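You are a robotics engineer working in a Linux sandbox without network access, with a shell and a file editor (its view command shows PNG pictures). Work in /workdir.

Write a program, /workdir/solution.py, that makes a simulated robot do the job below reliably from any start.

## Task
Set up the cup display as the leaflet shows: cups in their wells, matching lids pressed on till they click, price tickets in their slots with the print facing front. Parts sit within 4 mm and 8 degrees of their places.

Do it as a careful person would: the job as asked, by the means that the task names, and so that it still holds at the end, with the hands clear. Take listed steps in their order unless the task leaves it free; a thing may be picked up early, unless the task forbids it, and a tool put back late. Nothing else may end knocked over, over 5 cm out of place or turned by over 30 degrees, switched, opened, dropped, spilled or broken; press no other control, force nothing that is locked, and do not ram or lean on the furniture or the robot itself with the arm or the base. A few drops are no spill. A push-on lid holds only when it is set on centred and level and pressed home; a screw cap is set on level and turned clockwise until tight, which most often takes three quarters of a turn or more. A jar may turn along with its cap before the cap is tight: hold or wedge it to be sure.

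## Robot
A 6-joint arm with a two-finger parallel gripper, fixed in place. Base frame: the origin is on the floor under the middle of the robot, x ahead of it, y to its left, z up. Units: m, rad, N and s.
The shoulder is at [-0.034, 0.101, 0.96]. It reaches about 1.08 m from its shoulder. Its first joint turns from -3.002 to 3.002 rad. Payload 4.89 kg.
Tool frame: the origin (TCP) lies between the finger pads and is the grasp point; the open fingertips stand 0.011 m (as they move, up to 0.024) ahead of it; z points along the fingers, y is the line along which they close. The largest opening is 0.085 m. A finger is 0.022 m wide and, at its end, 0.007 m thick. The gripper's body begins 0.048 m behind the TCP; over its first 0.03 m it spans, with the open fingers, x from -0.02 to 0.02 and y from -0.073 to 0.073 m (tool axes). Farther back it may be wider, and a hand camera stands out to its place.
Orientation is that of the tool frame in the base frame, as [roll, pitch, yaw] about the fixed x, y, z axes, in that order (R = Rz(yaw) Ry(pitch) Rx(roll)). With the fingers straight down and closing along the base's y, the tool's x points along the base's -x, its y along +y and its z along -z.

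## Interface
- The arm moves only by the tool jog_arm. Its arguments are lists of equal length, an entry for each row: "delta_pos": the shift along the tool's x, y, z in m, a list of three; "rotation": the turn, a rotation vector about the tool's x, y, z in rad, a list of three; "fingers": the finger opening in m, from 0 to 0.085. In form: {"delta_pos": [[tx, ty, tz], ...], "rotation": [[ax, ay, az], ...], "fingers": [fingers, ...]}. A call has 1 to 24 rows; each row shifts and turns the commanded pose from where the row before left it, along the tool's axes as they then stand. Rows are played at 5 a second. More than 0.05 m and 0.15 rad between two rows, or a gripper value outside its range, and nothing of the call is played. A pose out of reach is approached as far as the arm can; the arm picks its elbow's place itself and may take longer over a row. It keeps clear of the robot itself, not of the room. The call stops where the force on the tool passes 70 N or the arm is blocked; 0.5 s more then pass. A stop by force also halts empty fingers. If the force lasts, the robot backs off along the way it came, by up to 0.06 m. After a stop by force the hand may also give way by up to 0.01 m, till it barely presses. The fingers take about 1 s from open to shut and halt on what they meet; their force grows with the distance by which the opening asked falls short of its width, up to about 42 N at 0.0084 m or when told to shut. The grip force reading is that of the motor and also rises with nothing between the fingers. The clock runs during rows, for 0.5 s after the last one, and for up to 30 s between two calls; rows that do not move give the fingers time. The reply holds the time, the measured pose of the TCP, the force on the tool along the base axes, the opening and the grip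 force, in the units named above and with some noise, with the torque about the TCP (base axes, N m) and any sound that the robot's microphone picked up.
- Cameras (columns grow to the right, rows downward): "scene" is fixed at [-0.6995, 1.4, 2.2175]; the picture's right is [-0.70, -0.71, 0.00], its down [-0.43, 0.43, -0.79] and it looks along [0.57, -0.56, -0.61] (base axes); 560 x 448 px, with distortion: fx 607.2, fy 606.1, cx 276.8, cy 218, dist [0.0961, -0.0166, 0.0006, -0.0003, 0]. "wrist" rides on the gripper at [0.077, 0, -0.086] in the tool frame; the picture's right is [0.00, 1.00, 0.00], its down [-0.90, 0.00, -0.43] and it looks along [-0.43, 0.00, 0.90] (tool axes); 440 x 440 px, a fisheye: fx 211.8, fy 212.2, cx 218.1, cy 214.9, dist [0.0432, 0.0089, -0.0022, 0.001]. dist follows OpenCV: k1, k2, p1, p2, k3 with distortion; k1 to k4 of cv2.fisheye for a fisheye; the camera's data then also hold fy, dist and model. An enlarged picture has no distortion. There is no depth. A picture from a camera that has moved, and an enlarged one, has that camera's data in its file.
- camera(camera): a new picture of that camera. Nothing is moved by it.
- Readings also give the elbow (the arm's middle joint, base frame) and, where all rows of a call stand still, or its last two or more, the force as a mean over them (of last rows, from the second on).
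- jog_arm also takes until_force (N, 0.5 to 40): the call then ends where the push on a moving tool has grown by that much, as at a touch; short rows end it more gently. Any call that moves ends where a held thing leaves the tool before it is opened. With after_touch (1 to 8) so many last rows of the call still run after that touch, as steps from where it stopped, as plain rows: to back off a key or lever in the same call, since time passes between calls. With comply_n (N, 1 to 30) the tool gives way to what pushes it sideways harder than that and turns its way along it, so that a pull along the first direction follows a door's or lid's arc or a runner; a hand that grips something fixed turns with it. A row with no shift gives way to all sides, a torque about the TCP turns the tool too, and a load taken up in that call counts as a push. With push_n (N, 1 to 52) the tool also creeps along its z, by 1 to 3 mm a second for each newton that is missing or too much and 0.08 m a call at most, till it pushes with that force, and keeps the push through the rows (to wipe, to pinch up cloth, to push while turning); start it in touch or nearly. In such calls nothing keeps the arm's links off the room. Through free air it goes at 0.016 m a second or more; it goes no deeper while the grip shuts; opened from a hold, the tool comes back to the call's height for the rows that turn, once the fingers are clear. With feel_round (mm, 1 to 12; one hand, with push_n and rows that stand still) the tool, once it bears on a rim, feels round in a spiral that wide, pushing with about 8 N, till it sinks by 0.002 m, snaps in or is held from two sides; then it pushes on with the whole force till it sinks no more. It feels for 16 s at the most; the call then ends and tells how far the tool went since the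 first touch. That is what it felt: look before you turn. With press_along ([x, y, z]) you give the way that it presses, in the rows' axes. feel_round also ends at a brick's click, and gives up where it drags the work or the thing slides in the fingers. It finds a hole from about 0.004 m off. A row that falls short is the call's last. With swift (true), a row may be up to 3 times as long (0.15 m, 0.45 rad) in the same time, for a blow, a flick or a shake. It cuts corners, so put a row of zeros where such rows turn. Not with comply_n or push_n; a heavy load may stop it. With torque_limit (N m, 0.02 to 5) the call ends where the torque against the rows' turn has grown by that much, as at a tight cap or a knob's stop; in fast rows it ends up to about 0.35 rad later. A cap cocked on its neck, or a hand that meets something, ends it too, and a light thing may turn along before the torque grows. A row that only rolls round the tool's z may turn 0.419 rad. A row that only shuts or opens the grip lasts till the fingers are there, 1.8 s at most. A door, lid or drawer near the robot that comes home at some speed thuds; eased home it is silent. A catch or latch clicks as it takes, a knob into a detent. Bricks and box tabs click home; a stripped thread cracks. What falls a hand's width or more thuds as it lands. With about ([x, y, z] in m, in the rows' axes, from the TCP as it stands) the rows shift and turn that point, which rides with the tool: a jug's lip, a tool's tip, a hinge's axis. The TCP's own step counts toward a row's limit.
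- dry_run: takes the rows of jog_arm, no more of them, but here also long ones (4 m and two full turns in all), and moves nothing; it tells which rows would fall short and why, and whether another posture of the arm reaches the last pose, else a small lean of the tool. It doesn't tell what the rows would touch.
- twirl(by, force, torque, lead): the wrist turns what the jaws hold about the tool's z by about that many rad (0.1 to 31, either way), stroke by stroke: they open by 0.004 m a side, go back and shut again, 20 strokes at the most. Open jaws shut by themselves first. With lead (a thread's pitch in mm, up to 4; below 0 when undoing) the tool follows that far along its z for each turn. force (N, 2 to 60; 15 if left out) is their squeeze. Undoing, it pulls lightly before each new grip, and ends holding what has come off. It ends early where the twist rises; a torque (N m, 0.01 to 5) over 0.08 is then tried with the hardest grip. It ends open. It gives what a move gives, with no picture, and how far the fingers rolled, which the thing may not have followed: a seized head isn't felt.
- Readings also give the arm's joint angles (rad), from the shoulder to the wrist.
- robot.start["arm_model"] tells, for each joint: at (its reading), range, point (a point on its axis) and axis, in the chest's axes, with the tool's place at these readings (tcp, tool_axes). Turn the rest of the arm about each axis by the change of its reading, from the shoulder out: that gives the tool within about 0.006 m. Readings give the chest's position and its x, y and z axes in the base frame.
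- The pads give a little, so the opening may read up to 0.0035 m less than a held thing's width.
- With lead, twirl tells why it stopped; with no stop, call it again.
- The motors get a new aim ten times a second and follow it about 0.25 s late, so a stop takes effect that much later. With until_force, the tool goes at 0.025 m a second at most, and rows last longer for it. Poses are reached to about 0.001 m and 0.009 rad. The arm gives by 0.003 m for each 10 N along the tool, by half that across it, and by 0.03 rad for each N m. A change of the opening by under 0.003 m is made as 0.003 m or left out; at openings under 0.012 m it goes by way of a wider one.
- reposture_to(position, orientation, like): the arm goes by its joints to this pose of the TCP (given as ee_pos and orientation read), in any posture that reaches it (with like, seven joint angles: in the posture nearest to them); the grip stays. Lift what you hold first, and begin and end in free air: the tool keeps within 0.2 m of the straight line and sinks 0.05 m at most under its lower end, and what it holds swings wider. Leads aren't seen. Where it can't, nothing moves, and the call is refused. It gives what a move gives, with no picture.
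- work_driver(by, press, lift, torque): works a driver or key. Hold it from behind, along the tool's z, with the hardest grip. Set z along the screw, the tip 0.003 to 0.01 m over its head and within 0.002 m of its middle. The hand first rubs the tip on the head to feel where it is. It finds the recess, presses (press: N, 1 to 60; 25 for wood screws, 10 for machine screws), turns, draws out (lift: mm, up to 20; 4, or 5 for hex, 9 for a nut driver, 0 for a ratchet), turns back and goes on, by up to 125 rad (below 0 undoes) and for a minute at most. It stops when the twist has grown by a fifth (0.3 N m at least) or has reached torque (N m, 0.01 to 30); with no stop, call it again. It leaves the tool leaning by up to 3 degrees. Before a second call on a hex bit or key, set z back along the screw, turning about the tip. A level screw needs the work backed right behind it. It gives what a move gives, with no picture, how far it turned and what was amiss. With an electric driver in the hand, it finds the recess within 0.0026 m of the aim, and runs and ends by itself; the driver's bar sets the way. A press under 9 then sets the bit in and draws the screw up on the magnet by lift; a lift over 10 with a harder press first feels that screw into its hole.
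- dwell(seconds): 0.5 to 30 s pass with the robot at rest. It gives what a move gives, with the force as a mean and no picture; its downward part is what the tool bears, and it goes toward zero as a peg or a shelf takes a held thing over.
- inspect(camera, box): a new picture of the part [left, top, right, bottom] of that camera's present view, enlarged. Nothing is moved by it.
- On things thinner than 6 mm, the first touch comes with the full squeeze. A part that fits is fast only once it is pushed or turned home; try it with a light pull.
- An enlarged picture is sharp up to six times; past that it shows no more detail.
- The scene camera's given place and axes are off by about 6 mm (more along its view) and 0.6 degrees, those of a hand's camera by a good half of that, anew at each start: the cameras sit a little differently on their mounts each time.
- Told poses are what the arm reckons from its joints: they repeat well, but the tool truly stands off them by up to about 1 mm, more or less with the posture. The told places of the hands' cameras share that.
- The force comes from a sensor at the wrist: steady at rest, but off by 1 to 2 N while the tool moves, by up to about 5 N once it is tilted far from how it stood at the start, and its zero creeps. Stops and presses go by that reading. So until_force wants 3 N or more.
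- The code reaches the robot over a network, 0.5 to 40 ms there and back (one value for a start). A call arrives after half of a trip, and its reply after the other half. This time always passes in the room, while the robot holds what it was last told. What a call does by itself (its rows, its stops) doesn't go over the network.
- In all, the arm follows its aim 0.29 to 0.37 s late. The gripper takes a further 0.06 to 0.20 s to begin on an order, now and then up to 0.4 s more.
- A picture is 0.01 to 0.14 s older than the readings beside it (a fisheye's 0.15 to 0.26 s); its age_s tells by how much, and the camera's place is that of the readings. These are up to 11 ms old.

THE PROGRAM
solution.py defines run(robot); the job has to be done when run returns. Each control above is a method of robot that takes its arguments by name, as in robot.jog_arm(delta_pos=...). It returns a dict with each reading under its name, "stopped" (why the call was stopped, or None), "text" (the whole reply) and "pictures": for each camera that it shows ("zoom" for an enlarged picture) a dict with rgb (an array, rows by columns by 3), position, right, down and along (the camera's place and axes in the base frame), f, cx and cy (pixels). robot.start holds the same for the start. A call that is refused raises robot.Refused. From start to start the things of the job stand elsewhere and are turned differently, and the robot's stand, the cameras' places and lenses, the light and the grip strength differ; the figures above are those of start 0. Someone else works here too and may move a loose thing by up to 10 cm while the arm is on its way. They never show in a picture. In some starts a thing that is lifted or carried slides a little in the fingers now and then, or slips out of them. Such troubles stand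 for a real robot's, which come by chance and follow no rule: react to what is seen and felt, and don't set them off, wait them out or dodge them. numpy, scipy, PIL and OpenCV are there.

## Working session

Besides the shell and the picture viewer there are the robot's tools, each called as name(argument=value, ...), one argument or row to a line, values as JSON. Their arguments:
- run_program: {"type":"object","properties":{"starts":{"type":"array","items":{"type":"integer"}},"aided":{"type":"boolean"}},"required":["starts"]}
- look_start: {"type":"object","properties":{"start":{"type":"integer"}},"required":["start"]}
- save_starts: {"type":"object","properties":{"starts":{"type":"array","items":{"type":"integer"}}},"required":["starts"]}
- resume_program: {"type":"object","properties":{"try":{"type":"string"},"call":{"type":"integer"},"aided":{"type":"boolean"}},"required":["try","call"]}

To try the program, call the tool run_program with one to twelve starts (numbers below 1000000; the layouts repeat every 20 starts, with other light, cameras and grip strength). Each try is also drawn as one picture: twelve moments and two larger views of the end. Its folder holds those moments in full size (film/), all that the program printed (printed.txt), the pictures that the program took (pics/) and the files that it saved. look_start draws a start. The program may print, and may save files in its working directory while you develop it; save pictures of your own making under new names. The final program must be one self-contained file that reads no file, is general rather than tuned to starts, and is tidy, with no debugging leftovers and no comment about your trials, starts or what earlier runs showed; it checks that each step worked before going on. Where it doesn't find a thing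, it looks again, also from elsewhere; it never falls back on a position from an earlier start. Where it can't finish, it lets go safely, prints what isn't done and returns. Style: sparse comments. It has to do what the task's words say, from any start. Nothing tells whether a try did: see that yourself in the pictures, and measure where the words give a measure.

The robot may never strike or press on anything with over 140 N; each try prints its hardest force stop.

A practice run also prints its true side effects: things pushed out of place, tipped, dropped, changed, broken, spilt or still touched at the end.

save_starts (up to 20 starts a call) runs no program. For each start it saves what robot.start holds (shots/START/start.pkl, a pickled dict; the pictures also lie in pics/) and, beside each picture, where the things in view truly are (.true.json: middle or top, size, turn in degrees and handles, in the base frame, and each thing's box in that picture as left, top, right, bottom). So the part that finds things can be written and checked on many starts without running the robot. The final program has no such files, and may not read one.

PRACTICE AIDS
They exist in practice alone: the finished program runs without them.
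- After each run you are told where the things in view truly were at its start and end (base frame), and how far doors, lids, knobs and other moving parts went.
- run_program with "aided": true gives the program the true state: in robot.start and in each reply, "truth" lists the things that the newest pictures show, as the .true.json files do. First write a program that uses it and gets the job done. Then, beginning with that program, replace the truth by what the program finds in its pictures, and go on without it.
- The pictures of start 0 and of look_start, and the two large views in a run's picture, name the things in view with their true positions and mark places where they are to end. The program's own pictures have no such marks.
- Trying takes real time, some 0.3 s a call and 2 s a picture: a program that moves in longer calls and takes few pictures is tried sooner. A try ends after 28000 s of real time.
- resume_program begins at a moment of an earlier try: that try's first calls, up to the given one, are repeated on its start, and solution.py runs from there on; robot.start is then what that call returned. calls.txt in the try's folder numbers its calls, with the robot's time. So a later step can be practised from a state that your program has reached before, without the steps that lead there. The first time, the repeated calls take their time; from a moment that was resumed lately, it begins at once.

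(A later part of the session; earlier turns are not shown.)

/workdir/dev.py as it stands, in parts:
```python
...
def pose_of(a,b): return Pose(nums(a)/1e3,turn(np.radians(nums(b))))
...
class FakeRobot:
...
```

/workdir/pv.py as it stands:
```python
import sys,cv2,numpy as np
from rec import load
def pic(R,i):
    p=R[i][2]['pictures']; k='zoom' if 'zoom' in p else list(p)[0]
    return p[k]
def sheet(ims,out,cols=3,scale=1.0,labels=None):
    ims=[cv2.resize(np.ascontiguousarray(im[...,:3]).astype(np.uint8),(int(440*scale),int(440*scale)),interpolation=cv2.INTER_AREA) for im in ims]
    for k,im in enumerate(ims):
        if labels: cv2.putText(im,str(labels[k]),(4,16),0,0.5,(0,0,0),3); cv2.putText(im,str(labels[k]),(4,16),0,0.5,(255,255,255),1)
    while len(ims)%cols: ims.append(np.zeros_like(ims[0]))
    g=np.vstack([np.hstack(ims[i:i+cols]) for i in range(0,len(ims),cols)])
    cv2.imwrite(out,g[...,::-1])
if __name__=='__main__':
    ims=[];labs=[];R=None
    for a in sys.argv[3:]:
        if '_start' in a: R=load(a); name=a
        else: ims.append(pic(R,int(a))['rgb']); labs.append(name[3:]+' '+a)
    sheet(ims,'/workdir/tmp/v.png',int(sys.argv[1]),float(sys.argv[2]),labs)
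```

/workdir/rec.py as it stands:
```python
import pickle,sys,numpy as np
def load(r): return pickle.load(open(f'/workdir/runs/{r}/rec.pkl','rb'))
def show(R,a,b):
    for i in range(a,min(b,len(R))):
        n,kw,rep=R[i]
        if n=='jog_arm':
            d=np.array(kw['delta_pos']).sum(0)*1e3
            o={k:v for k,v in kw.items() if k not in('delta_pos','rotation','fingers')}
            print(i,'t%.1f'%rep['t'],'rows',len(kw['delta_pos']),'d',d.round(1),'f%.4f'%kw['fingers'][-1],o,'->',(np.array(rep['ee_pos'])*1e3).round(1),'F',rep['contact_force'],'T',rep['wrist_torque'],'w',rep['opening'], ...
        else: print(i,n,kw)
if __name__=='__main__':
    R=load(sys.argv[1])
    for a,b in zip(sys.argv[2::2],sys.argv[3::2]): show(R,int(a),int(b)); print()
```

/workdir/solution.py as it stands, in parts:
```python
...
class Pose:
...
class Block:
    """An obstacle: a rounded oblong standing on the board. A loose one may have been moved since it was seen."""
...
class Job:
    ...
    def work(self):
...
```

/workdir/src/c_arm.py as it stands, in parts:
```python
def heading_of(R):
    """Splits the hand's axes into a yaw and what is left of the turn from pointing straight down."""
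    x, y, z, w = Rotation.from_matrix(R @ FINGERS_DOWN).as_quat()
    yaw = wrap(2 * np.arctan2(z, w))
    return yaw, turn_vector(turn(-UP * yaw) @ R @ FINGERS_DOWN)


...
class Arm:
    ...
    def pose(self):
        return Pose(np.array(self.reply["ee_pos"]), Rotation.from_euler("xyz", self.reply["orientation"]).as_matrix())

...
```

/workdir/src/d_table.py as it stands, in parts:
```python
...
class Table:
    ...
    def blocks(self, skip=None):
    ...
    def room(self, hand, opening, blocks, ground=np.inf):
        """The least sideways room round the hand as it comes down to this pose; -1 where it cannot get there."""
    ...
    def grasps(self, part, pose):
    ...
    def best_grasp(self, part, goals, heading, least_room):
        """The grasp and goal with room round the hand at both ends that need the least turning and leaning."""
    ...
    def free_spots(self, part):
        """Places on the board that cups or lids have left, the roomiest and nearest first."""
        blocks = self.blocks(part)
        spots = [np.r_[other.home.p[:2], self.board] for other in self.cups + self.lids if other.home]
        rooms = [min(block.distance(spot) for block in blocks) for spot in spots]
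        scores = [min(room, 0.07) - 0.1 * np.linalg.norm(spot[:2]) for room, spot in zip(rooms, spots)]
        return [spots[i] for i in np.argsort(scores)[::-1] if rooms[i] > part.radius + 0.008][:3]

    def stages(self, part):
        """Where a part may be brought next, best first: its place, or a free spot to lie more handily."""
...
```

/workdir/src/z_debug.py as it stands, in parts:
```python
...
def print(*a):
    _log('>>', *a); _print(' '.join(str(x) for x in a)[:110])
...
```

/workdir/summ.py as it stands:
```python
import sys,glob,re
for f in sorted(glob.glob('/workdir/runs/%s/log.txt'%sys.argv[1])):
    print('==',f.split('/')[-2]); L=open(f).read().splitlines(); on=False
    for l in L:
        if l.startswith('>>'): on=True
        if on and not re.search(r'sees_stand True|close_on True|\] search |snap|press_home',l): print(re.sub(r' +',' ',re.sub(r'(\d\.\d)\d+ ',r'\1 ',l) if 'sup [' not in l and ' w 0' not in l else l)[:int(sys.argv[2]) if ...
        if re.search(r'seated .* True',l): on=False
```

```bash
cd /workdir && python3 summ.py '015_start[35]' 190
```

```text
== 015_start3
>> blue ticket: INJECTED drop at -0.01
 [267 411s] locate blue ticket at [627.13 -48.93 747.3 ] True sup [0.97, 0.76] [616.47 -51.02 752.18] [-0. -0. -0.4]
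 [269 414s] confirm blue ticket True sup [1.0] [616.65 -50.99 752.28] [-0. 0.2 0. ]
 [272 419s] pick blue ticket w 0.0020 f 15 yaw -90 lean -0 final True in_hand [-0.2 -0. 30.32] [127.3 127.3 0. ]
 [274 422s] weigh_grip True w 0.0020 sup [] change [-0.18 0.2 -0. ] [ 0. -0. -0.]
 [279 428s] sink short -0.4 off [0.2 0.2 ] F [0.8, 0.2, 0.0]
 [284 438s] seated blue ticket True sup 1.0 [ 0.3 0.5 -1.13] [ 0. -0.2 0.1]
>> orange ticket: INJECTED drop at -0.06
 [299 465s] confirm orange ticket True sup [0.98] [ 616.66 -179.95 752.17] [ 0. 0.1 -0. ]
 [302 470s] pick orange ticket w 0.0020 f 15 yaw -90 lean 0 final True in_hand [-0.43 -0. 29.73] [-127.3 -127.3 0. ]
 [304 474s] weigh_grip True w 0.0020 sup [] change [ 0.18 -0.2 -0. ] [-0. 0. -0.]
 [307 478s] sink short -0.6 off [-0.0 0.04] F [0.3, 0.2, 0.8]
 [312 488s] seated orange ticket True sup 0.9 [ 0.5 -0.2 -0.93] [-0. -0. -0.]
>> green ticket: INJECTED drop at 0.18
 [328 515s] locate green ticket at [642.67 121.97 747.3 ] True sup [0.21, 0.23, 0.58, 0.55, 0.53, 0.43, 0.56, 0.55, -0.55, -0.56, -0.54, -0.41, -0.54, -0.53] [651.03 123.02 731.4 ] [ 2.5 -80
 [330 520s] confirm green ticket True sup [0.48] [651.39 122.65 733.28] [ 3. -80.1 -0. ]
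 [336 532s] close_on False w 0.0536 rise 74
 [342 541s] locate green ticket at [651.03 123.02 731.4 ] True sup [0.12, 0.19, 0.52, 0.56, 0.45, 0.57, 0.47, 0.54, -0.52, -0.55, -0.44, -0.55, -0.44, -0.51] [651.06 128.35 730.09] [ 3.7 -83
 [344 546s] confirm green ticket False sup [0.32] [652.49 126.36 732.11] [ 5.7 -83.6 -4.1]
 [350 554s] locate green ticket at [641.54 127.01 747.3 ] True sup [0.21, 0.23, 0.5, 0.53, 0.53, 0.49, 0.54, 0.59, -0.5, -0.57, -0.58, -0.46, -0.56, -0.62] [653.36 128.7 728.07] [ 69.5 -51.4
 [352 559s] confirm green ticket True sup [0.48] [651.65 129.01 728.07] [ 70.4 -50.5 53.7]
 [354 563s] close_on False w 0.0463 rise 45
 [360 572s] locate green ticket at [653.36 128.7 728.07] False sup [0.23, 0.24, 0.53, 0.55, 0.49, 0.41, 0.5, 0.5, -0.5, -0.5, -0.46, -0.43, -0.43, -0.48] None
 [366 581s] locate green ticket at [641.12 126.94 747.3 ] True sup [0.2, 0.2, 0.56, 0.56, 0.46, 0.55, 0.56, 0.44, -0.55, -0.56, -0.45, -0.51, -0.56, -0.44] [650.63 126.16 732.55] [ -3.1 -79.
 [368 586s] confirm green ticket True sup [0.61] [656.91 126.99 730.62] [ 1.4 -79.6 0.3]
 [370 589s] confirm green ticket True sup [0.58] [656.66 127.06 730.56] [ 1.7 -79.6 0.6]
 [375 598s] pick green ticket w 0.0435 f 6 yaw 1 lean 34 final False in_hand [11.3 0. 23.23] [ 0. 134.7 -0. ]
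 [378 606s] weigh_grip True w 0.0435 sup [0.31, 0.53] change [0.04 0.59 0.16] [ 0.4 -4.2 0. ]
 [382 614s] set_down [619.5 257.3 750.14] [ 9. 9. -89.7]
 [390 628s] locate green ticket at [607.3 241.14 747.3 ] True sup [0.35, 0.35, 0.76, 0.75, 0.75, 0.42, 0.75, 0.53, -0.78, -0.78, -0.78, -0.79, -0.5] [616.05 240.49 733.3 ] [ 71.4 67.9 -71.4]
 [392 634s] confirm green ticket True sup [0.92] [615.61 240.31 731.44] [ 69.4 70.8 -73.5]
 [398 644s] close_on False w 0.0545 rise 69
 [405 658s] locate green ticket at [615.61 240.31 731.44] True sup [0.27, 0.3, 0.78, 0.77, 0.77, 0.74, 0.49, 0.44, -0.8, -0.78, -0.79, -0.78, -0.48] [614.64 240.94 733.3 ] [ 72.4 67.2 -72.4]
 [407 663s] confirm green ticket True sup [0.94] [614.09 240.77 731.38] [ 70. 70.3 -74.1]
 [413 674s] close_on False w 0.0545 rise 69
 [420 687s] locate green ticket at [614.09 240.77 731.38] True sup [0.29, 0.33, 0.83, 0.82, 0.83, 0.53, 0.81, 0.46, -0.85, -0.86, -0.85, -0.5, -0.86] [612.81 241.54 733.3 ] [ 72.7 67. -72.7]
 [422 692s] confirm green ticket True sup [0.94] [612.44 240.98 731.39] [ 70.7 70. -74.7]
 [428 703s] close_on False w 0.0545 rise 69
 [435 716s] locate green ticket at [612.44 240.98 731.39] True sup [0.29, 0.27, 0.8, 0.79, 0.79, 0.42, 0.8, 0.38, -0.84, -0.8, -0.8, -0.42, -0.81] [610.9 242.08 733.3 ] [ 73.3 66.6 -73.3]
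 [437 722s] confirm green ticket True sup [0.92] [611.09 241.91 731.37] [ 71.2 69.6 -75.2]
 [443 733s] close_on False w 0.0545 rise 69
 [450 746s] locate green ticket at [611.09 241.91 731.37] True sup [0.32, 0.33, 0.83, 0.84, 0.84, 0.84, 0.41, 0.42, -0.84, -0.84, -0.83, -0.85, -0.39] [610.14 242.3 733.3 ] [ 73.7 66.3 -73.7
 [452 752s] confirm green ticket True sup [0.94] [609.9 242.08 731.43] [ 71.6 69.4 -75.6]
 [458 762s] close_on False w 0.0545 rise 69
 [465 775s] locate green ticket at [609.9 242.08 731.43] True sup [0.33, 0.36, 0.83, 0.83, 0.83, 0.4, 0.41, 0.49, -0.81, -0.82, -0.81, -0.42] [608.22 242.95 733.3 ] [ 74.4 65.8 -74.4]
 [467 781s] confirm green ticket True sup [0.94] [607.95 242.7 731.41] [ 72.3 68.9 -76.3]
 [473 791s] close_on False w 0.0545 rise 69
 [480 804s] locate green ticket at [607.95 242.7 731.41] True sup [0.32, 0.29, 0.73, 0.73, 0.73, 0.47, 0.4, 0.49, -0.75, -0.74, -0.75, -0.4] [607.07 243.25 733.3 ] [ 74.4 65.8 -74.4]
 [482 810s] confirm green ticket True sup [0.94] [607.11 242.98 731.38] [ 72.7 68.7 -76.6]
 [488 820s] close_on False w 0.0545 rise 69
 [495 833s] locate green ticket at [607.11 242.98 731.38] True sup [0.27, 0.33, 0.86, 0.86, 0.87, 0.87, 0.49, 0.43, -0.86, -0.86, -0.86, -0.86, -0.41] [605.76 243.79 733.3 ] [ 75.2 65.2 -75.
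>> green ticket: it could not be taken
 [497 838s] confirm red ticket True sup [0.82] [ 616.75 -115.35 752.35] [-0. 0.1 0. ]
 [500 843s] pick red ticket w 0.0020 f 15 yaw -90 lean 0 final True in_hand [-0.59 0. 30.15] [127.3 127.3 0. ]
 [502 846s] weigh_grip True w 0.0020 sup [] change [0.09 0.1 0. ] [ 0. -0. -0.]
 [505 851s] sink short -0.4 off [0.2 0.01] F [1.3, 0.6, 0.4]
 [509 858s] seated red ticket True sup 0.9 [ 0.2 0.0 -1.35] [ 0.1 -0.2 -0.2]
>> yellow ticket: INJECTED drop at 0.37
 [525 884s] locate yellow ticket at [656.05 78.64 747.3 ] True sup [0.42, 0.39, 0.65, 0.65, 0.65, 0.66, 0.58, 0.64, -0.65, -0.65, -0.65, -0.65, -0.59, -0.64] [665.09 77.7 733.3 ] [ 0.3 90. -
 [527 889s] confirm yellow ticket True sup [0.95] [665.26 77.88 731.69] [ 0.2 90. -0.2]
 [532 897s] pick yellow ticket w 0.0435 f 6 yaw -0 lean -0 final False in_hand [-10.65 0. 22.06] [ 0. -90. -0.]
 [534 902s] weigh_grip True w 0.0435 sup [0.98, 0.71] change [ 0.15 0.07 -0.26] [-0. -0.2 0. ]
 [538 910s] set_down [619.4 340.1 733.3 ] [ 69.3 69.3 -69.3]
 [545 921s] locate yellow ticket at [610.2 341.87 747.3 ] True sup [0.32, 0.3, 0.61, 0.62, 0.62, 0.62, 0.38, 0.44, -0.67, -0.56, -0.66, -0.59, -0.4] [619.76 341.61 733.3 ] [ 69.5 69.1 -69.5]
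 [547 927s] confirm yellow ticket True sup [1.0] [619.16 341.19 733.01] [ 69.2 69.3 -69.2]
 [552 936s] pick yellow ticket w 0.0440 f 7 yaw -90 lean -43 final True in_hand [-3.66 0. 26.91] [ 0. -133. 0.]
 [555 944s] weigh_grip True w 0.0440 sup [1.0, 1.0] change [-0.93 0.63 0.52] [-0.1 -0.2 0. ]
 [558 949s] sink short -1.1 off [ 0.4 -0.31] F [0.8, 1.5, 0.1]
 [562 954s] seated yellow ticket True sup 1.0 [ 0.4 -0.2 -1.4 ] [ 0. -0. -0.1]
>> green ticket: it could not be taken
 [662 1146s] confirm green ticket True sup [0.9] [595.44 247.72 733.24] [ 80.1 59.7 -76.4]
 [667 1155s] pick green ticket w 0.0440 f 9 yaw -102 lean -43 final True in_hand [-0.84 0. 27.05] [ -0. -133. 0.]
 [670 1162s] weigh_grip True w 0.0440 sup [0.64, 0.6] change [-0.64 0.94 -0.09] [-0.1 -0. 0. ]
 [673 1166s] sink short 8.1 off [ 0.2 -0.33] F [0.6, 1.1, -0.2]
 [676 1168s] weigh_grip True w 0.0440 sup [0.66, 0.61] change [ 0.03 -0.01 0.18] [-0. -0. 0.]
 [679 1172s] sink short 7.6 off [ 0.3 -0.09] F [1.1, 0.5, -0.7]
 [682 1175s] weigh_grip True w 0.0440 sup [0.53, 0.73] change [ 0.12 0.3 -0.57] [-0.5 -5. -0. ]
 [685 1178s] sink short 9.4 off [-0.7 0.07] F [0.9, 0.8, -0.3]
 [688 1181s] weigh_grip True w 0.0440 sup [0.92, 0.8] change [-0.65 -1.01 -0.15] [ 0.2 0. -0. ]
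 [691 1184s] sink short 8.9 off [-0.3 0.06] F [0.6, 1.1, -0.1]
 [694 1187s] weigh_grip True w 0.0440 sup [0.91, 1.0] change [-0.2 0.1 0.39] [ 1. 3.6 -0. ]
 [697 1191s] sink short 7.2 off [0.1 0.37] F [1.3, 1.0, -0.4]
 [700 1193s] weigh_grip True w 0.0440 sup [0.92, 0.81] change [-0.35 0.13 0.31] [-0.1 -0.1 0. ]
 [703 1197s] sink short 7.4 off [ 0.5 -0.73] F [0.9, 0.7, -0.2]
 [706 1200s] weigh_grip True w 0.0440 sup [1.0, 0.62] change [-0.32 0.01 0.07] [-0.1 -0. 0. ]
 [709 1204s] sink short 7.3 off [0.7 0.85] F [1.0, 0.7, -0.4]
 [712 1206s] weigh_grip True w 0.0440 sup [0.97, 0.97] change [-0.25 0.11 0.03] [-0. -0. 0.]
 [715 1210s] sink short 9.1 off [-0.9 -1.48] F [1.0, 1.1, -1.1]
 [718 1212s] weigh_grip True w 0.0440 sup [0.94, 1.0] change [ 0.01 -0.53 -0.04] [ 0.2 -0. -0. ]
>> green ticket: the hand has no room to put it in
 [721 1217s] weigh_grip True w 0.0440 sup [0.97, 1.0] change [ 0.16 0.33 -0.18] [ 0.1 0.1 -0. ]
 [725 1224s] set_down [616.4 145.4 752.19] [-0. -0. -0.3]
 [731 1231s] locate green ticket at [617.44 146.65 747.3 ] True sup [0.95, 0.84] [617.17 146.54 752.17] [-0. -0. -0.4]
 [733 1235s] confirm green ticket True sup [0.89] [617.07 146.85 752.03] [ 0. 0.1 -0.1]
 [736 1240s] pick green ticket w 0.0020 f 15 yaw -90 lean 0 final True in_hand [ 0.15 -0. 29.37] [-127.3 -127.3 0. ]
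 [738 1244s] weigh_grip True w 0.0020 sup [] change [ 0.18 0.3 -0. ] [ 0. -0. 0.]
 [743 1250s] sink short -0.6 off [0.3 0.52] F [0.7, 0.7, 1.0]
 [748 1260s] seated green ticket True sup 0.9 [ 0.2 -0. -1.01] [ 0. -0.1 0. ]
>> The display is set up.
cpu 59.3 s
== 015_start5
>> purple ticket: INJECTED drop at 0.54
 [220 343s] locate purple ticket at [505.81 38.81 749.34] True sup [0.42, 0.38, 0.63, 0.65, 0.65, 0.63, 0.5, 0.49, -0.66, -0.65, -0.67, -0.65, -0.5] [513.38 39.61 735.34] [-0.3 90. 0.3]
 [222 348s] confirm purple ticket True sup [0.89] [513.23 39.83 734.87] [-0.6 90. 0.6]
 [227 356s] pick purple ticket w 0.0439 f 10 yaw 1 lean -0 final False in_hand [ 0.17 0. 19.23] [ -0. -90. 0.]
 ! 228 357.8 [0.5073, 0.0236, 0.8075] stopped in row 4: the held thing left the tool; the commande None
>> purple ticket: the way was cut short: stopped in row 4: the held thing left the tool; the commanded pose is now the measured one
 [236 368s] locate purple ticket at [504.49 46.25 749.34] True sup [0.39, 0.42, 0.66, 0.66, 0.66, 0.56, 0.66, 0.6, -0.66, -0.66, -0.66, -0.66, -0.58] [513.57 46.76 735.34] [-0.5 90. 0.5]
 [238 372s] confirm purple ticket True sup [0.88] [513.55 46.81 734.91] [-0.9 90. 0.9]
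 [243 382s] pick purple ticket w 0.0439 f 10 yaw 1 lean -0 final False in_hand [ 0.05 -0. 19.49] [ 0. -90. -0.]
 [245 385s] weigh_grip True w 0.0439 sup [0.9, 0.52] change [0.09 0.61 0.33] [ 0.1 0.1 -0. ]
 [249 393s] set_down [ 449.0 -146.1 735.34] [ 35.2 84.9 -35.2]
 [256 403s] locate purple ticket at [ 441.17 -146.48 749.34] True sup [0.17, 0.41, 0.9, 0.88, 0.87, 0.74, 0.82, 0.44, -0.96, -0.96, -0.96, -0.74, -0.92, -0.44] [ 448.45 -146.44 735.34] [ 35.
 [258 407s] confirm purple ticket True sup [0.96] [ 449.18 -147.24 733.29] [ 35.1 85. -35.1]
 [263 416s] pick purple ticket w 0.0439 f 12 yaw -45 lean -43 final True in_hand [-2.56 -0. 28.25] [ 0. -133. 0.]
 [265 422s] weigh_grip True w 0.0439 sup [0.95, 0.61] change [-0.55 0.69 0.45] [-0.1 -0.2 0. ]
 [268 427s] sink short -0.9 off [0.2 0.17] F [2.1, -0.1, 3.6]
 [272 432s] seated purple ticket True sup 1.0 [ 0.2 0.0 -1.26] [-0. -0.3 -0.3]
>> green ticket: the way was cut short: stopped in row 4: the held thing left the tool; the commanded pose is now the measured one
 [323 518s] confirm green ticket True sup [0.94] [467.37 295.72 754.13] [ 0. -0. -0.1]
 [326 524s] pick green ticket w 0.0022 f 29 yaw -90 lean -0 final True in_hand [ 0.08 0. 29.47] [-127.3 -127.3 0.1]
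 ! 327 525.4 [0.4667, 0.2955, 0.8564] stopped in row 4: the held thing left the tool; the commande None
>> green ticket: the way was cut short: stopped in row 4: the held thing left the tool; the commanded pose is now the measured one
 [335 539s] locate green ticket at [466.21 295.19 749.34] True sup [0.71, 0.63] [466.71 295.34 754.28] [-0. 0. -0.7]
 [337 542s] confirm green ticket True sup [0.92] [467.56 295.56 754.08] [0. 0. 0.5]
 [340 547s] pick green ticket w 0.0022 f 29 yaw -90 lean -0 final True in_hand [ 0.16 0. 30.12] [-127.3 -127.3 0.1]
 [342 551s] weigh_grip True w 0.0022 sup [] change [ 0.42 0.4 -0. ] [-0. 0. 0.]
 [345 556s] sink short -0.8 off [0.5 0.62] F [0.0, -0.8, -0.7]
 [349 564s] seated green ticket True sup 1.0 [-0.9 0.4 -1.68] [-0. -1.4 0. ]
>> red ticket: the way was cut short: stopped in row 5: the held thing left the tool; the commanded pose is now the measured one
 [361 587s] confirm red ticket True sup [0.91] [467.11 33.5 754.21] [ 0. 0.1 -0. ]
 [364 592s] pick red ticket w 0.0022 f 30 yaw -90 lean 0 final True in_hand [-0.04 -0. 30.49] [-127.3 -127.3 0. ]
 [366 595s] weigh_grip True w 0.0022 sup [] change [ 0.25 0.4 -0. ] [ 0. -0. 0.]
 [369 600s] sink short -0.4 off [0.2 0.16] F [-0.5, -0.2, 0.7]
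 [373 608s] seated red ticket True sup 1.0 [ 0.9 -0.1 -1.69] [-0. 0.6 -0.1]
>> yellow ticket: INJECTED drop at 0.71
 [389 635s] locate yellow ticket at [500.18 263.85 749.34] True sup [0.12, 0.13, 0.58, 0.62, 0.54, 0.59, 0.59, 0.55, -0.59, -0.62, -0.58, -0.6, -0.59, -0.49] [507.42 262.72 735.34] [ -0.2 -9
>> yellow ticket: the hand has no room to take it
>> yellow ticket: the hand has no room to take it
>> yellow ticket: the hand has no room to take it
>> yellow ticket: the hand has no room to take it
>> yellow ticket: the hand has no room to take it
>> yellow ticket: the hand has no room to take it
>> yellow ticket: the hand has no room to take it
 [391 646s] seated yellow lid True sup 0.9 [-0.0 0.5 -0.8 ] [-0.1 -1. -0. ]
>> Not done: yellow ticket
cpu 25.4 s
```

```bash
cd /workdir && ls runs/015_start5 && cat > replay.py <<'EOF'
import sys,os,numpy as np,cv2,pickle
from rec import load
from pv import pic,sheet
class Stop(BaseException): pass
class Robot:
    class Refused(Exception): pass
    def __init__(s,R,stop): s.R=R; s.start=R[0][2]; s.i=0; s.stop=stop
    def __getattr__(s,n):
        def g(**kw):
            if s.i>=s.stop: raise Stop()
            s.i+=1
            assert s.R[s.i][0]==n,(s.i,n,s.R[s.i][0])
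            return s.R[s.i][2]
        return g
def state(run,stop):
    """the job's data after call stop, from the run's own program, put into the present code"""
    f=f'/workdir/tmp/state_{run}_{stop}.pkl'
    R=load(run)
    if not os.path.exists(f):
        ns={'__name__':'old'}; import types; m=types.ModuleType('old'); sys.modules['old']=m; ns=m.__dict__
        exec(compile(open(f'/workdir/runs/{run}/solution.py').read(),'old','exec'),ns); ns['_print']=lambda *a:None
        job=ns['Job'](Robot(R,stop))
        try: job.work()
        except Stop: pass
        P=lambda p: None if p is None else (p.p,p.R)
        t=job.table
        d=dict(stand=P(t.stand),origin=P(t.origin),mount=job.scout.mount,white=job.scout.white,
               parts=[(P(p.pose),P(p.home),p.last_seen,P(p.in_hand),p.floor,p.placed) for p in t.parts],
               clutter=[(P(b.pose),b.half,b.radius,b.top,b.loose) for b in t.clutter])
        pickle.dump(d,open(f,'wb'))
    d=pickle.load(open(f,'rb'))
    import dev as D
    Q=lambda p: None if p is None else D.Pose(*p)
    job=D.Job(D.FakeRobot(R)); t=job.table; t.stand=Q(d['stand']); t.origin=Q(d['origin']); job.scout.mount=d['mount']; job.scout.white=d['white']
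    for p,s in zip(t.parts,d['parts']): p.pose,p.home,p.last_seen,p.in_hand,p.floor,p.placed=Q(s[0]),Q(s[1]),s[2],Q(s[3]),s[4],s[5]
    t.clutter=[D.Block(Q(b[0]),*b[1:]) for b in d['clutter']]
    return job,R,[t.stand,d['mount'],d['white']]
EOF
python3 pv.py 4 0.9 015_start3 326 328 330 368 390 392 015_start5 387 389
```

```text
calls.txt
film
film.png
log.txt
pics
printed.txt
rec.pkl
solution.py
```

View /workdir/tmp/v.png

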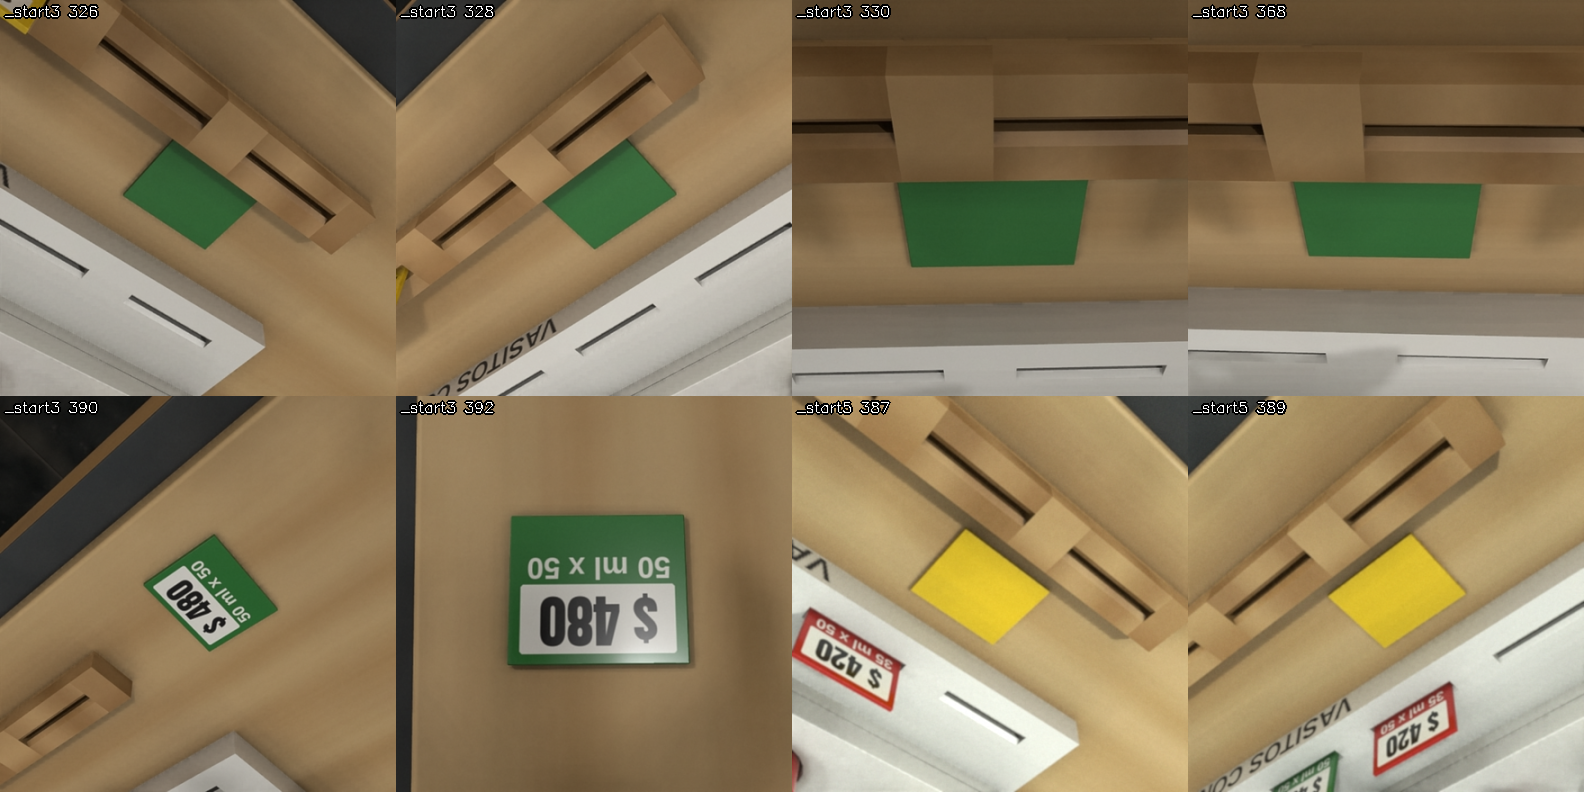

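```bash
cd /workdir && cat > t19.py <<'EOF'
from dev import *
from replay import state
job,R,cal=state('015_start5',389); tb=job.table; p=tb.tickets[0]
p.pose=pose_of('507.42 262.72 735.34','-0.2 -90 0.2'); p.floor=-np.inf
print(p.pose.R)
for final,goals in tb.stages(p):
    print(final,len(goals), tb.best_grasp(p,goals,None,0.002) if goals else None)
print(tb.free_spots(p))
bl=tb.blocks(p); bottom=p.pose(p.points)[:,2].min()
beside=[b for b in bl if b.top>bottom+0.002]
for g in tb.grasps(p,p.pose):
    r=tb.room(g.hand,g.wide,beside,bottom)
    if r>-0.002: print(g.width,np.degrees(heading_of(g.hand.R)[0]).round(),np.degrees(heading_of(g.hand.R)[1]).round(),g.hand.p*1e3,round(r*1e3,1))
print([(b.pose.p*1e3,b.radius) for b in tb.clutter])
EOF
python3 t19.py; grep "locate yellow" runs/015_start5/log.txt
```

```text
[[-0.  0. -1.]
 [ 0.  1. -0.]
 [ 1. -0. -0.]]
False 3 None
False 48 None
False 3 None
[array([ 0.47, -0.23,  0.73]), array([ 0.45, -0.15,  0.73]), array([ 0.55, -0.23,  0.73])]
0.044 -0.0 [-0.  0. -0.] [517.42 262.81 755.98] 6.8
0.044 0.0 [ -0. -26.   0.] [517.91 262.83 758.61] -1.2
0.044 -0.0 [-0.  6. -0.] [508.64 262.82 756.97] 15.7
0.044 -0.0 [-0. 11. -0.] [510.94 262.82 757.73] 16.2
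0.044 -0.0 [-0. 17. -0.] [513.31 262.83 758.27] 12.5
0.044 -0.0 [-0. 26. -0.] [516.93 262.83 758.61] 6.9
0.044 -0.0 [-0. 34. -0.] [520.56 262.83 758.41] 1.8
0.044 -0.0 [-0. 43. -0.] [524.12 262.82 757.67] -1.1
0.044 -0.0 [-0.  0. -0.] [507.42 262.81 755.98] 16.3
0.044 0.0 [-0. -6.  0.] [516.2  262.82 756.97] 6.1
0.044 0.0 [ -0. -11.   0.] [513.9  262.82 757.73] 6.6
0.044 0.0 [ -0. -17.   0.] [511.53 262.83 758.27] 3.2
0.044 -0.0 [-0.  6. -0.] [498.64 262.82 756.97] 5.7
0.044 -0.0 [-0. 11. -0.] [500.94 262.82 757.73] 6.2
0.044 -0.0 [-0. 17. -0.] [503.31 262.83 758.27] 6.9
0.044 -0.0 [-0. 26. -0.] [506.93 262.83 758.61] 8.3
0.044 -0.0 [-0. 34. -0.] [510.56 262.83 758.41] 10.2
0.044 -0.0 [-0. 43. -0.] [514.12 262.82 757.67] 6.5
0.044 -0.0 [-0.  0. -0.] [497.42 262.81 755.98] 6.3
0.044 0.0 [-0. -6.  0.] [506.2  262.82 756.97] 16.1
0.044 0.0 [ -0. -11.   0.] [503.9  262.82 757.73] 16.0
0.044 -0.0 [-0. 26. -0.] [496.93 262.83 758.61] -1.7
0.044 -0.0 [-0. 34. -0.] [500.56 262.83 758.41] 0.2
0.044 -0.0 [-0. 43. -0.] [504.12 262.82 757.67] 10.5
[(array([ 872.53, -183.46,  764.34]), 0.023459035523235798), (array([ 283.42, -276.54,  764.34]), 0.03664489145576954), (array([ 291.89, -263.05,  764.34]), 0.023352346934378147), (array([ 312.88, -291.99,  764.34]), 0.02639400641620159), (array([ 350.39, -309.61,  764.34]), 0.030344963625073433), (array([ 363.06, -338.11,  764.34]), 0.022885714277625084), (array([ 884.82, -172.38,  764.34]), 0.023184620395302773), (array([ 888.67, -149.4 ,  764.34]), 0.02048275302350521), (array([365.5 , 430.38, 764.34]), 0.04518803822994232), (array([368.77, 239.  , 764.34]), 0.020558521702885628), (array([377.36, -98.29, 764.34]), 0.02865306156873703), (array([ 714.55, -188.77,  764.34]), 0.03516171368956566)]
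  [389 635s] locate yellow ticket at [500.18 263.85 749.34] True sup [0.12, 0.13, 0.58, 0.62, 0.54, 0.59, 0.59, 0.55, -0.59, -0.62, -0.58, -0.6, -0.59, -0.49] [507.42 262.72 735.34] [ -0.2 -90.   -0.2]
```

```bash
cd /workdir && python3 summ.py '015_start[21]*' 150 | grep -v "confirm\|locate" | awk '/INJ/ {print; next} /w 0.04|set_down|sink|close_on|square/'; python3 pv.py 4 0.9 015_start3 555 670 676 682 688 694 706 015_start5 265
```

```text
>> purple ticket: INJECTED drop at -0.44
 [237 374s] sink short -0.7 off [-0.2 0.27] F [-1.1, -1.1, 0.9]
>> blue ticket: INJECTED drop at -0.48
 [268 426s] sink short 8.5 off [-0.1 0.1 ] F [-1.2, 0.4, 0.1]
 [275 434s] sink short -0.6 off [ 0.2 -0.59] F [0.0, -0.4, 0.7]
>> green ticket: INJECTED drop at 0.46
 [318 514s] pick green ticket w 0.0440 f 16 yaw -0 lean -0 final False in_hand [-9.9 -0. 20.37] [ -0. -90. -0.]
 [320 519s] weigh_grip True w 0.0440 sup [0.98, 0.53] change [0.5 0.46 0.31] [-0. 0.4 -0. ]
 [324 527s] set_down [ 665.7 -192.3 734.25] [ 69.3 69.3 -69.3]
 [339 555s] close_on False w 0.0545 rise 69
 [353 584s] pick green ticket w 0.0440 f 20 yaw -91 lean -43 final True in_hand [-4.27 -0. 28.04] [ 0. -133. 0.]
 [356 591s] weigh_grip True w 0.0440 sup [0.89, 0.86] change [-0.82 0.2 -0.2 ] [ 0.4 -0. -0.1]
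 [360 596s] sink short 7.3 off [ 0.0 -0.19] F [-2.2, -0.6, 0.0]
 [363 599s] weigh_grip True w 0.0440 sup [0.88, 0.95] change [0.01 0.17 0.57] [-0.1 -0.2 0. ]
 [366 604s] sink short -1.0 off [ 0.2 -0.41] F [-1.9, 0.1, 0.9]
>> red ticket: INJECTED drop at 0.18
 [390 644s] close_on False w 0.0460 rise 45
 [399 659s] close_on False w 0.0460 rise 45
 [408 675s] close_on False w 0.0460 rise 45
 [429 710s] pick red ticket w 0.0440 f 16 yaw 0 lean -0 final False in_hand [ 0.15 0. 21.43] [ 0. -90. -0.]
 [431 714s] weigh_grip True w 0.0440 sup [0.86, 0.58] change [ 0.92 0.78 -0.51] [0. 0.1 0. ]
 [435 721s] set_down [ 665.7 -192.3 734.25] [ 35.2 84.9 -35.2]
 [449 746s] pick red ticket w 0.0440 f 22 yaw -45 lean -43 final True in_hand [-3.75 0. 28.77] [ -0. -133. -0.]
 [452 752s] weigh_grip True w 0.0440 sup [0.77, 0.97] change [-1.16 0.4 0.2 ] [ 0.8 2.4 -0. ]
 [455 757s] sink short 0.1 off [0.3 0.17] F [-2.0, -0.7, 0.9]
>> yellow ticket: INJECTED drop at 0.26
 [483 806s] pick yellow ticket w 0.0440 f 19 yaw -0 lean 43 final False in_hand [10. -0. 19.89] [ 0. 133. 0.]
 [486 814s] weigh_grip True w 0.0440 sup [0.99, 1.0] change [ 1.13 0.35 -0.05] [-0.1 0.2 -0. ]
 [490 821s] set_down [671.2 357.7 751.09] [ 9. 9. -89.7]
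 [503 848s] pick yellow ticket w 0.0440 f 20 yaw -90 lean -43 final True in_hand [-2.83 0. 27.01] [ 0. -133. -0.]
 [506 856s] weigh_grip True w 0.0440 sup [0.89, 0.97] change [-1.76 0.47 1.66] [-0.5 0.4 0. ]
 [510 862s] sink short -1.2 off [0.3 0.19] F [-2.5, -0.7, 0.1]
>> purple ticket: INJECTED drop at -0.15
 [226 369s] sink short -0.6 off [ 0.4 -0.09] F [0.1, -0.4, 1.5]
>> blue ticket: INJECTED drop at -0.49
 [258 423s] sink short -0.5 off [ 0.2 -0.58] F [-0.4, -0.3, 0.9]
>> green ticket: INJECTED drop at -0.35
 [304 506s] sink short -0.2 off [ 0.1 -0.45] F [0.0, -0.2, 1.4]
>> red ticket: INJECTED drop at 0.64
 [330 555s] sink short 1.6 off [0.2 0.11] F [-0.6, -0.5, 1.0]
>> yellow ticket: INJECTED drop at -0.04
 [363 612s] sink short -0.8 off [0.3 0.2 ] F [-0.1, 0.2, 1.4]
```

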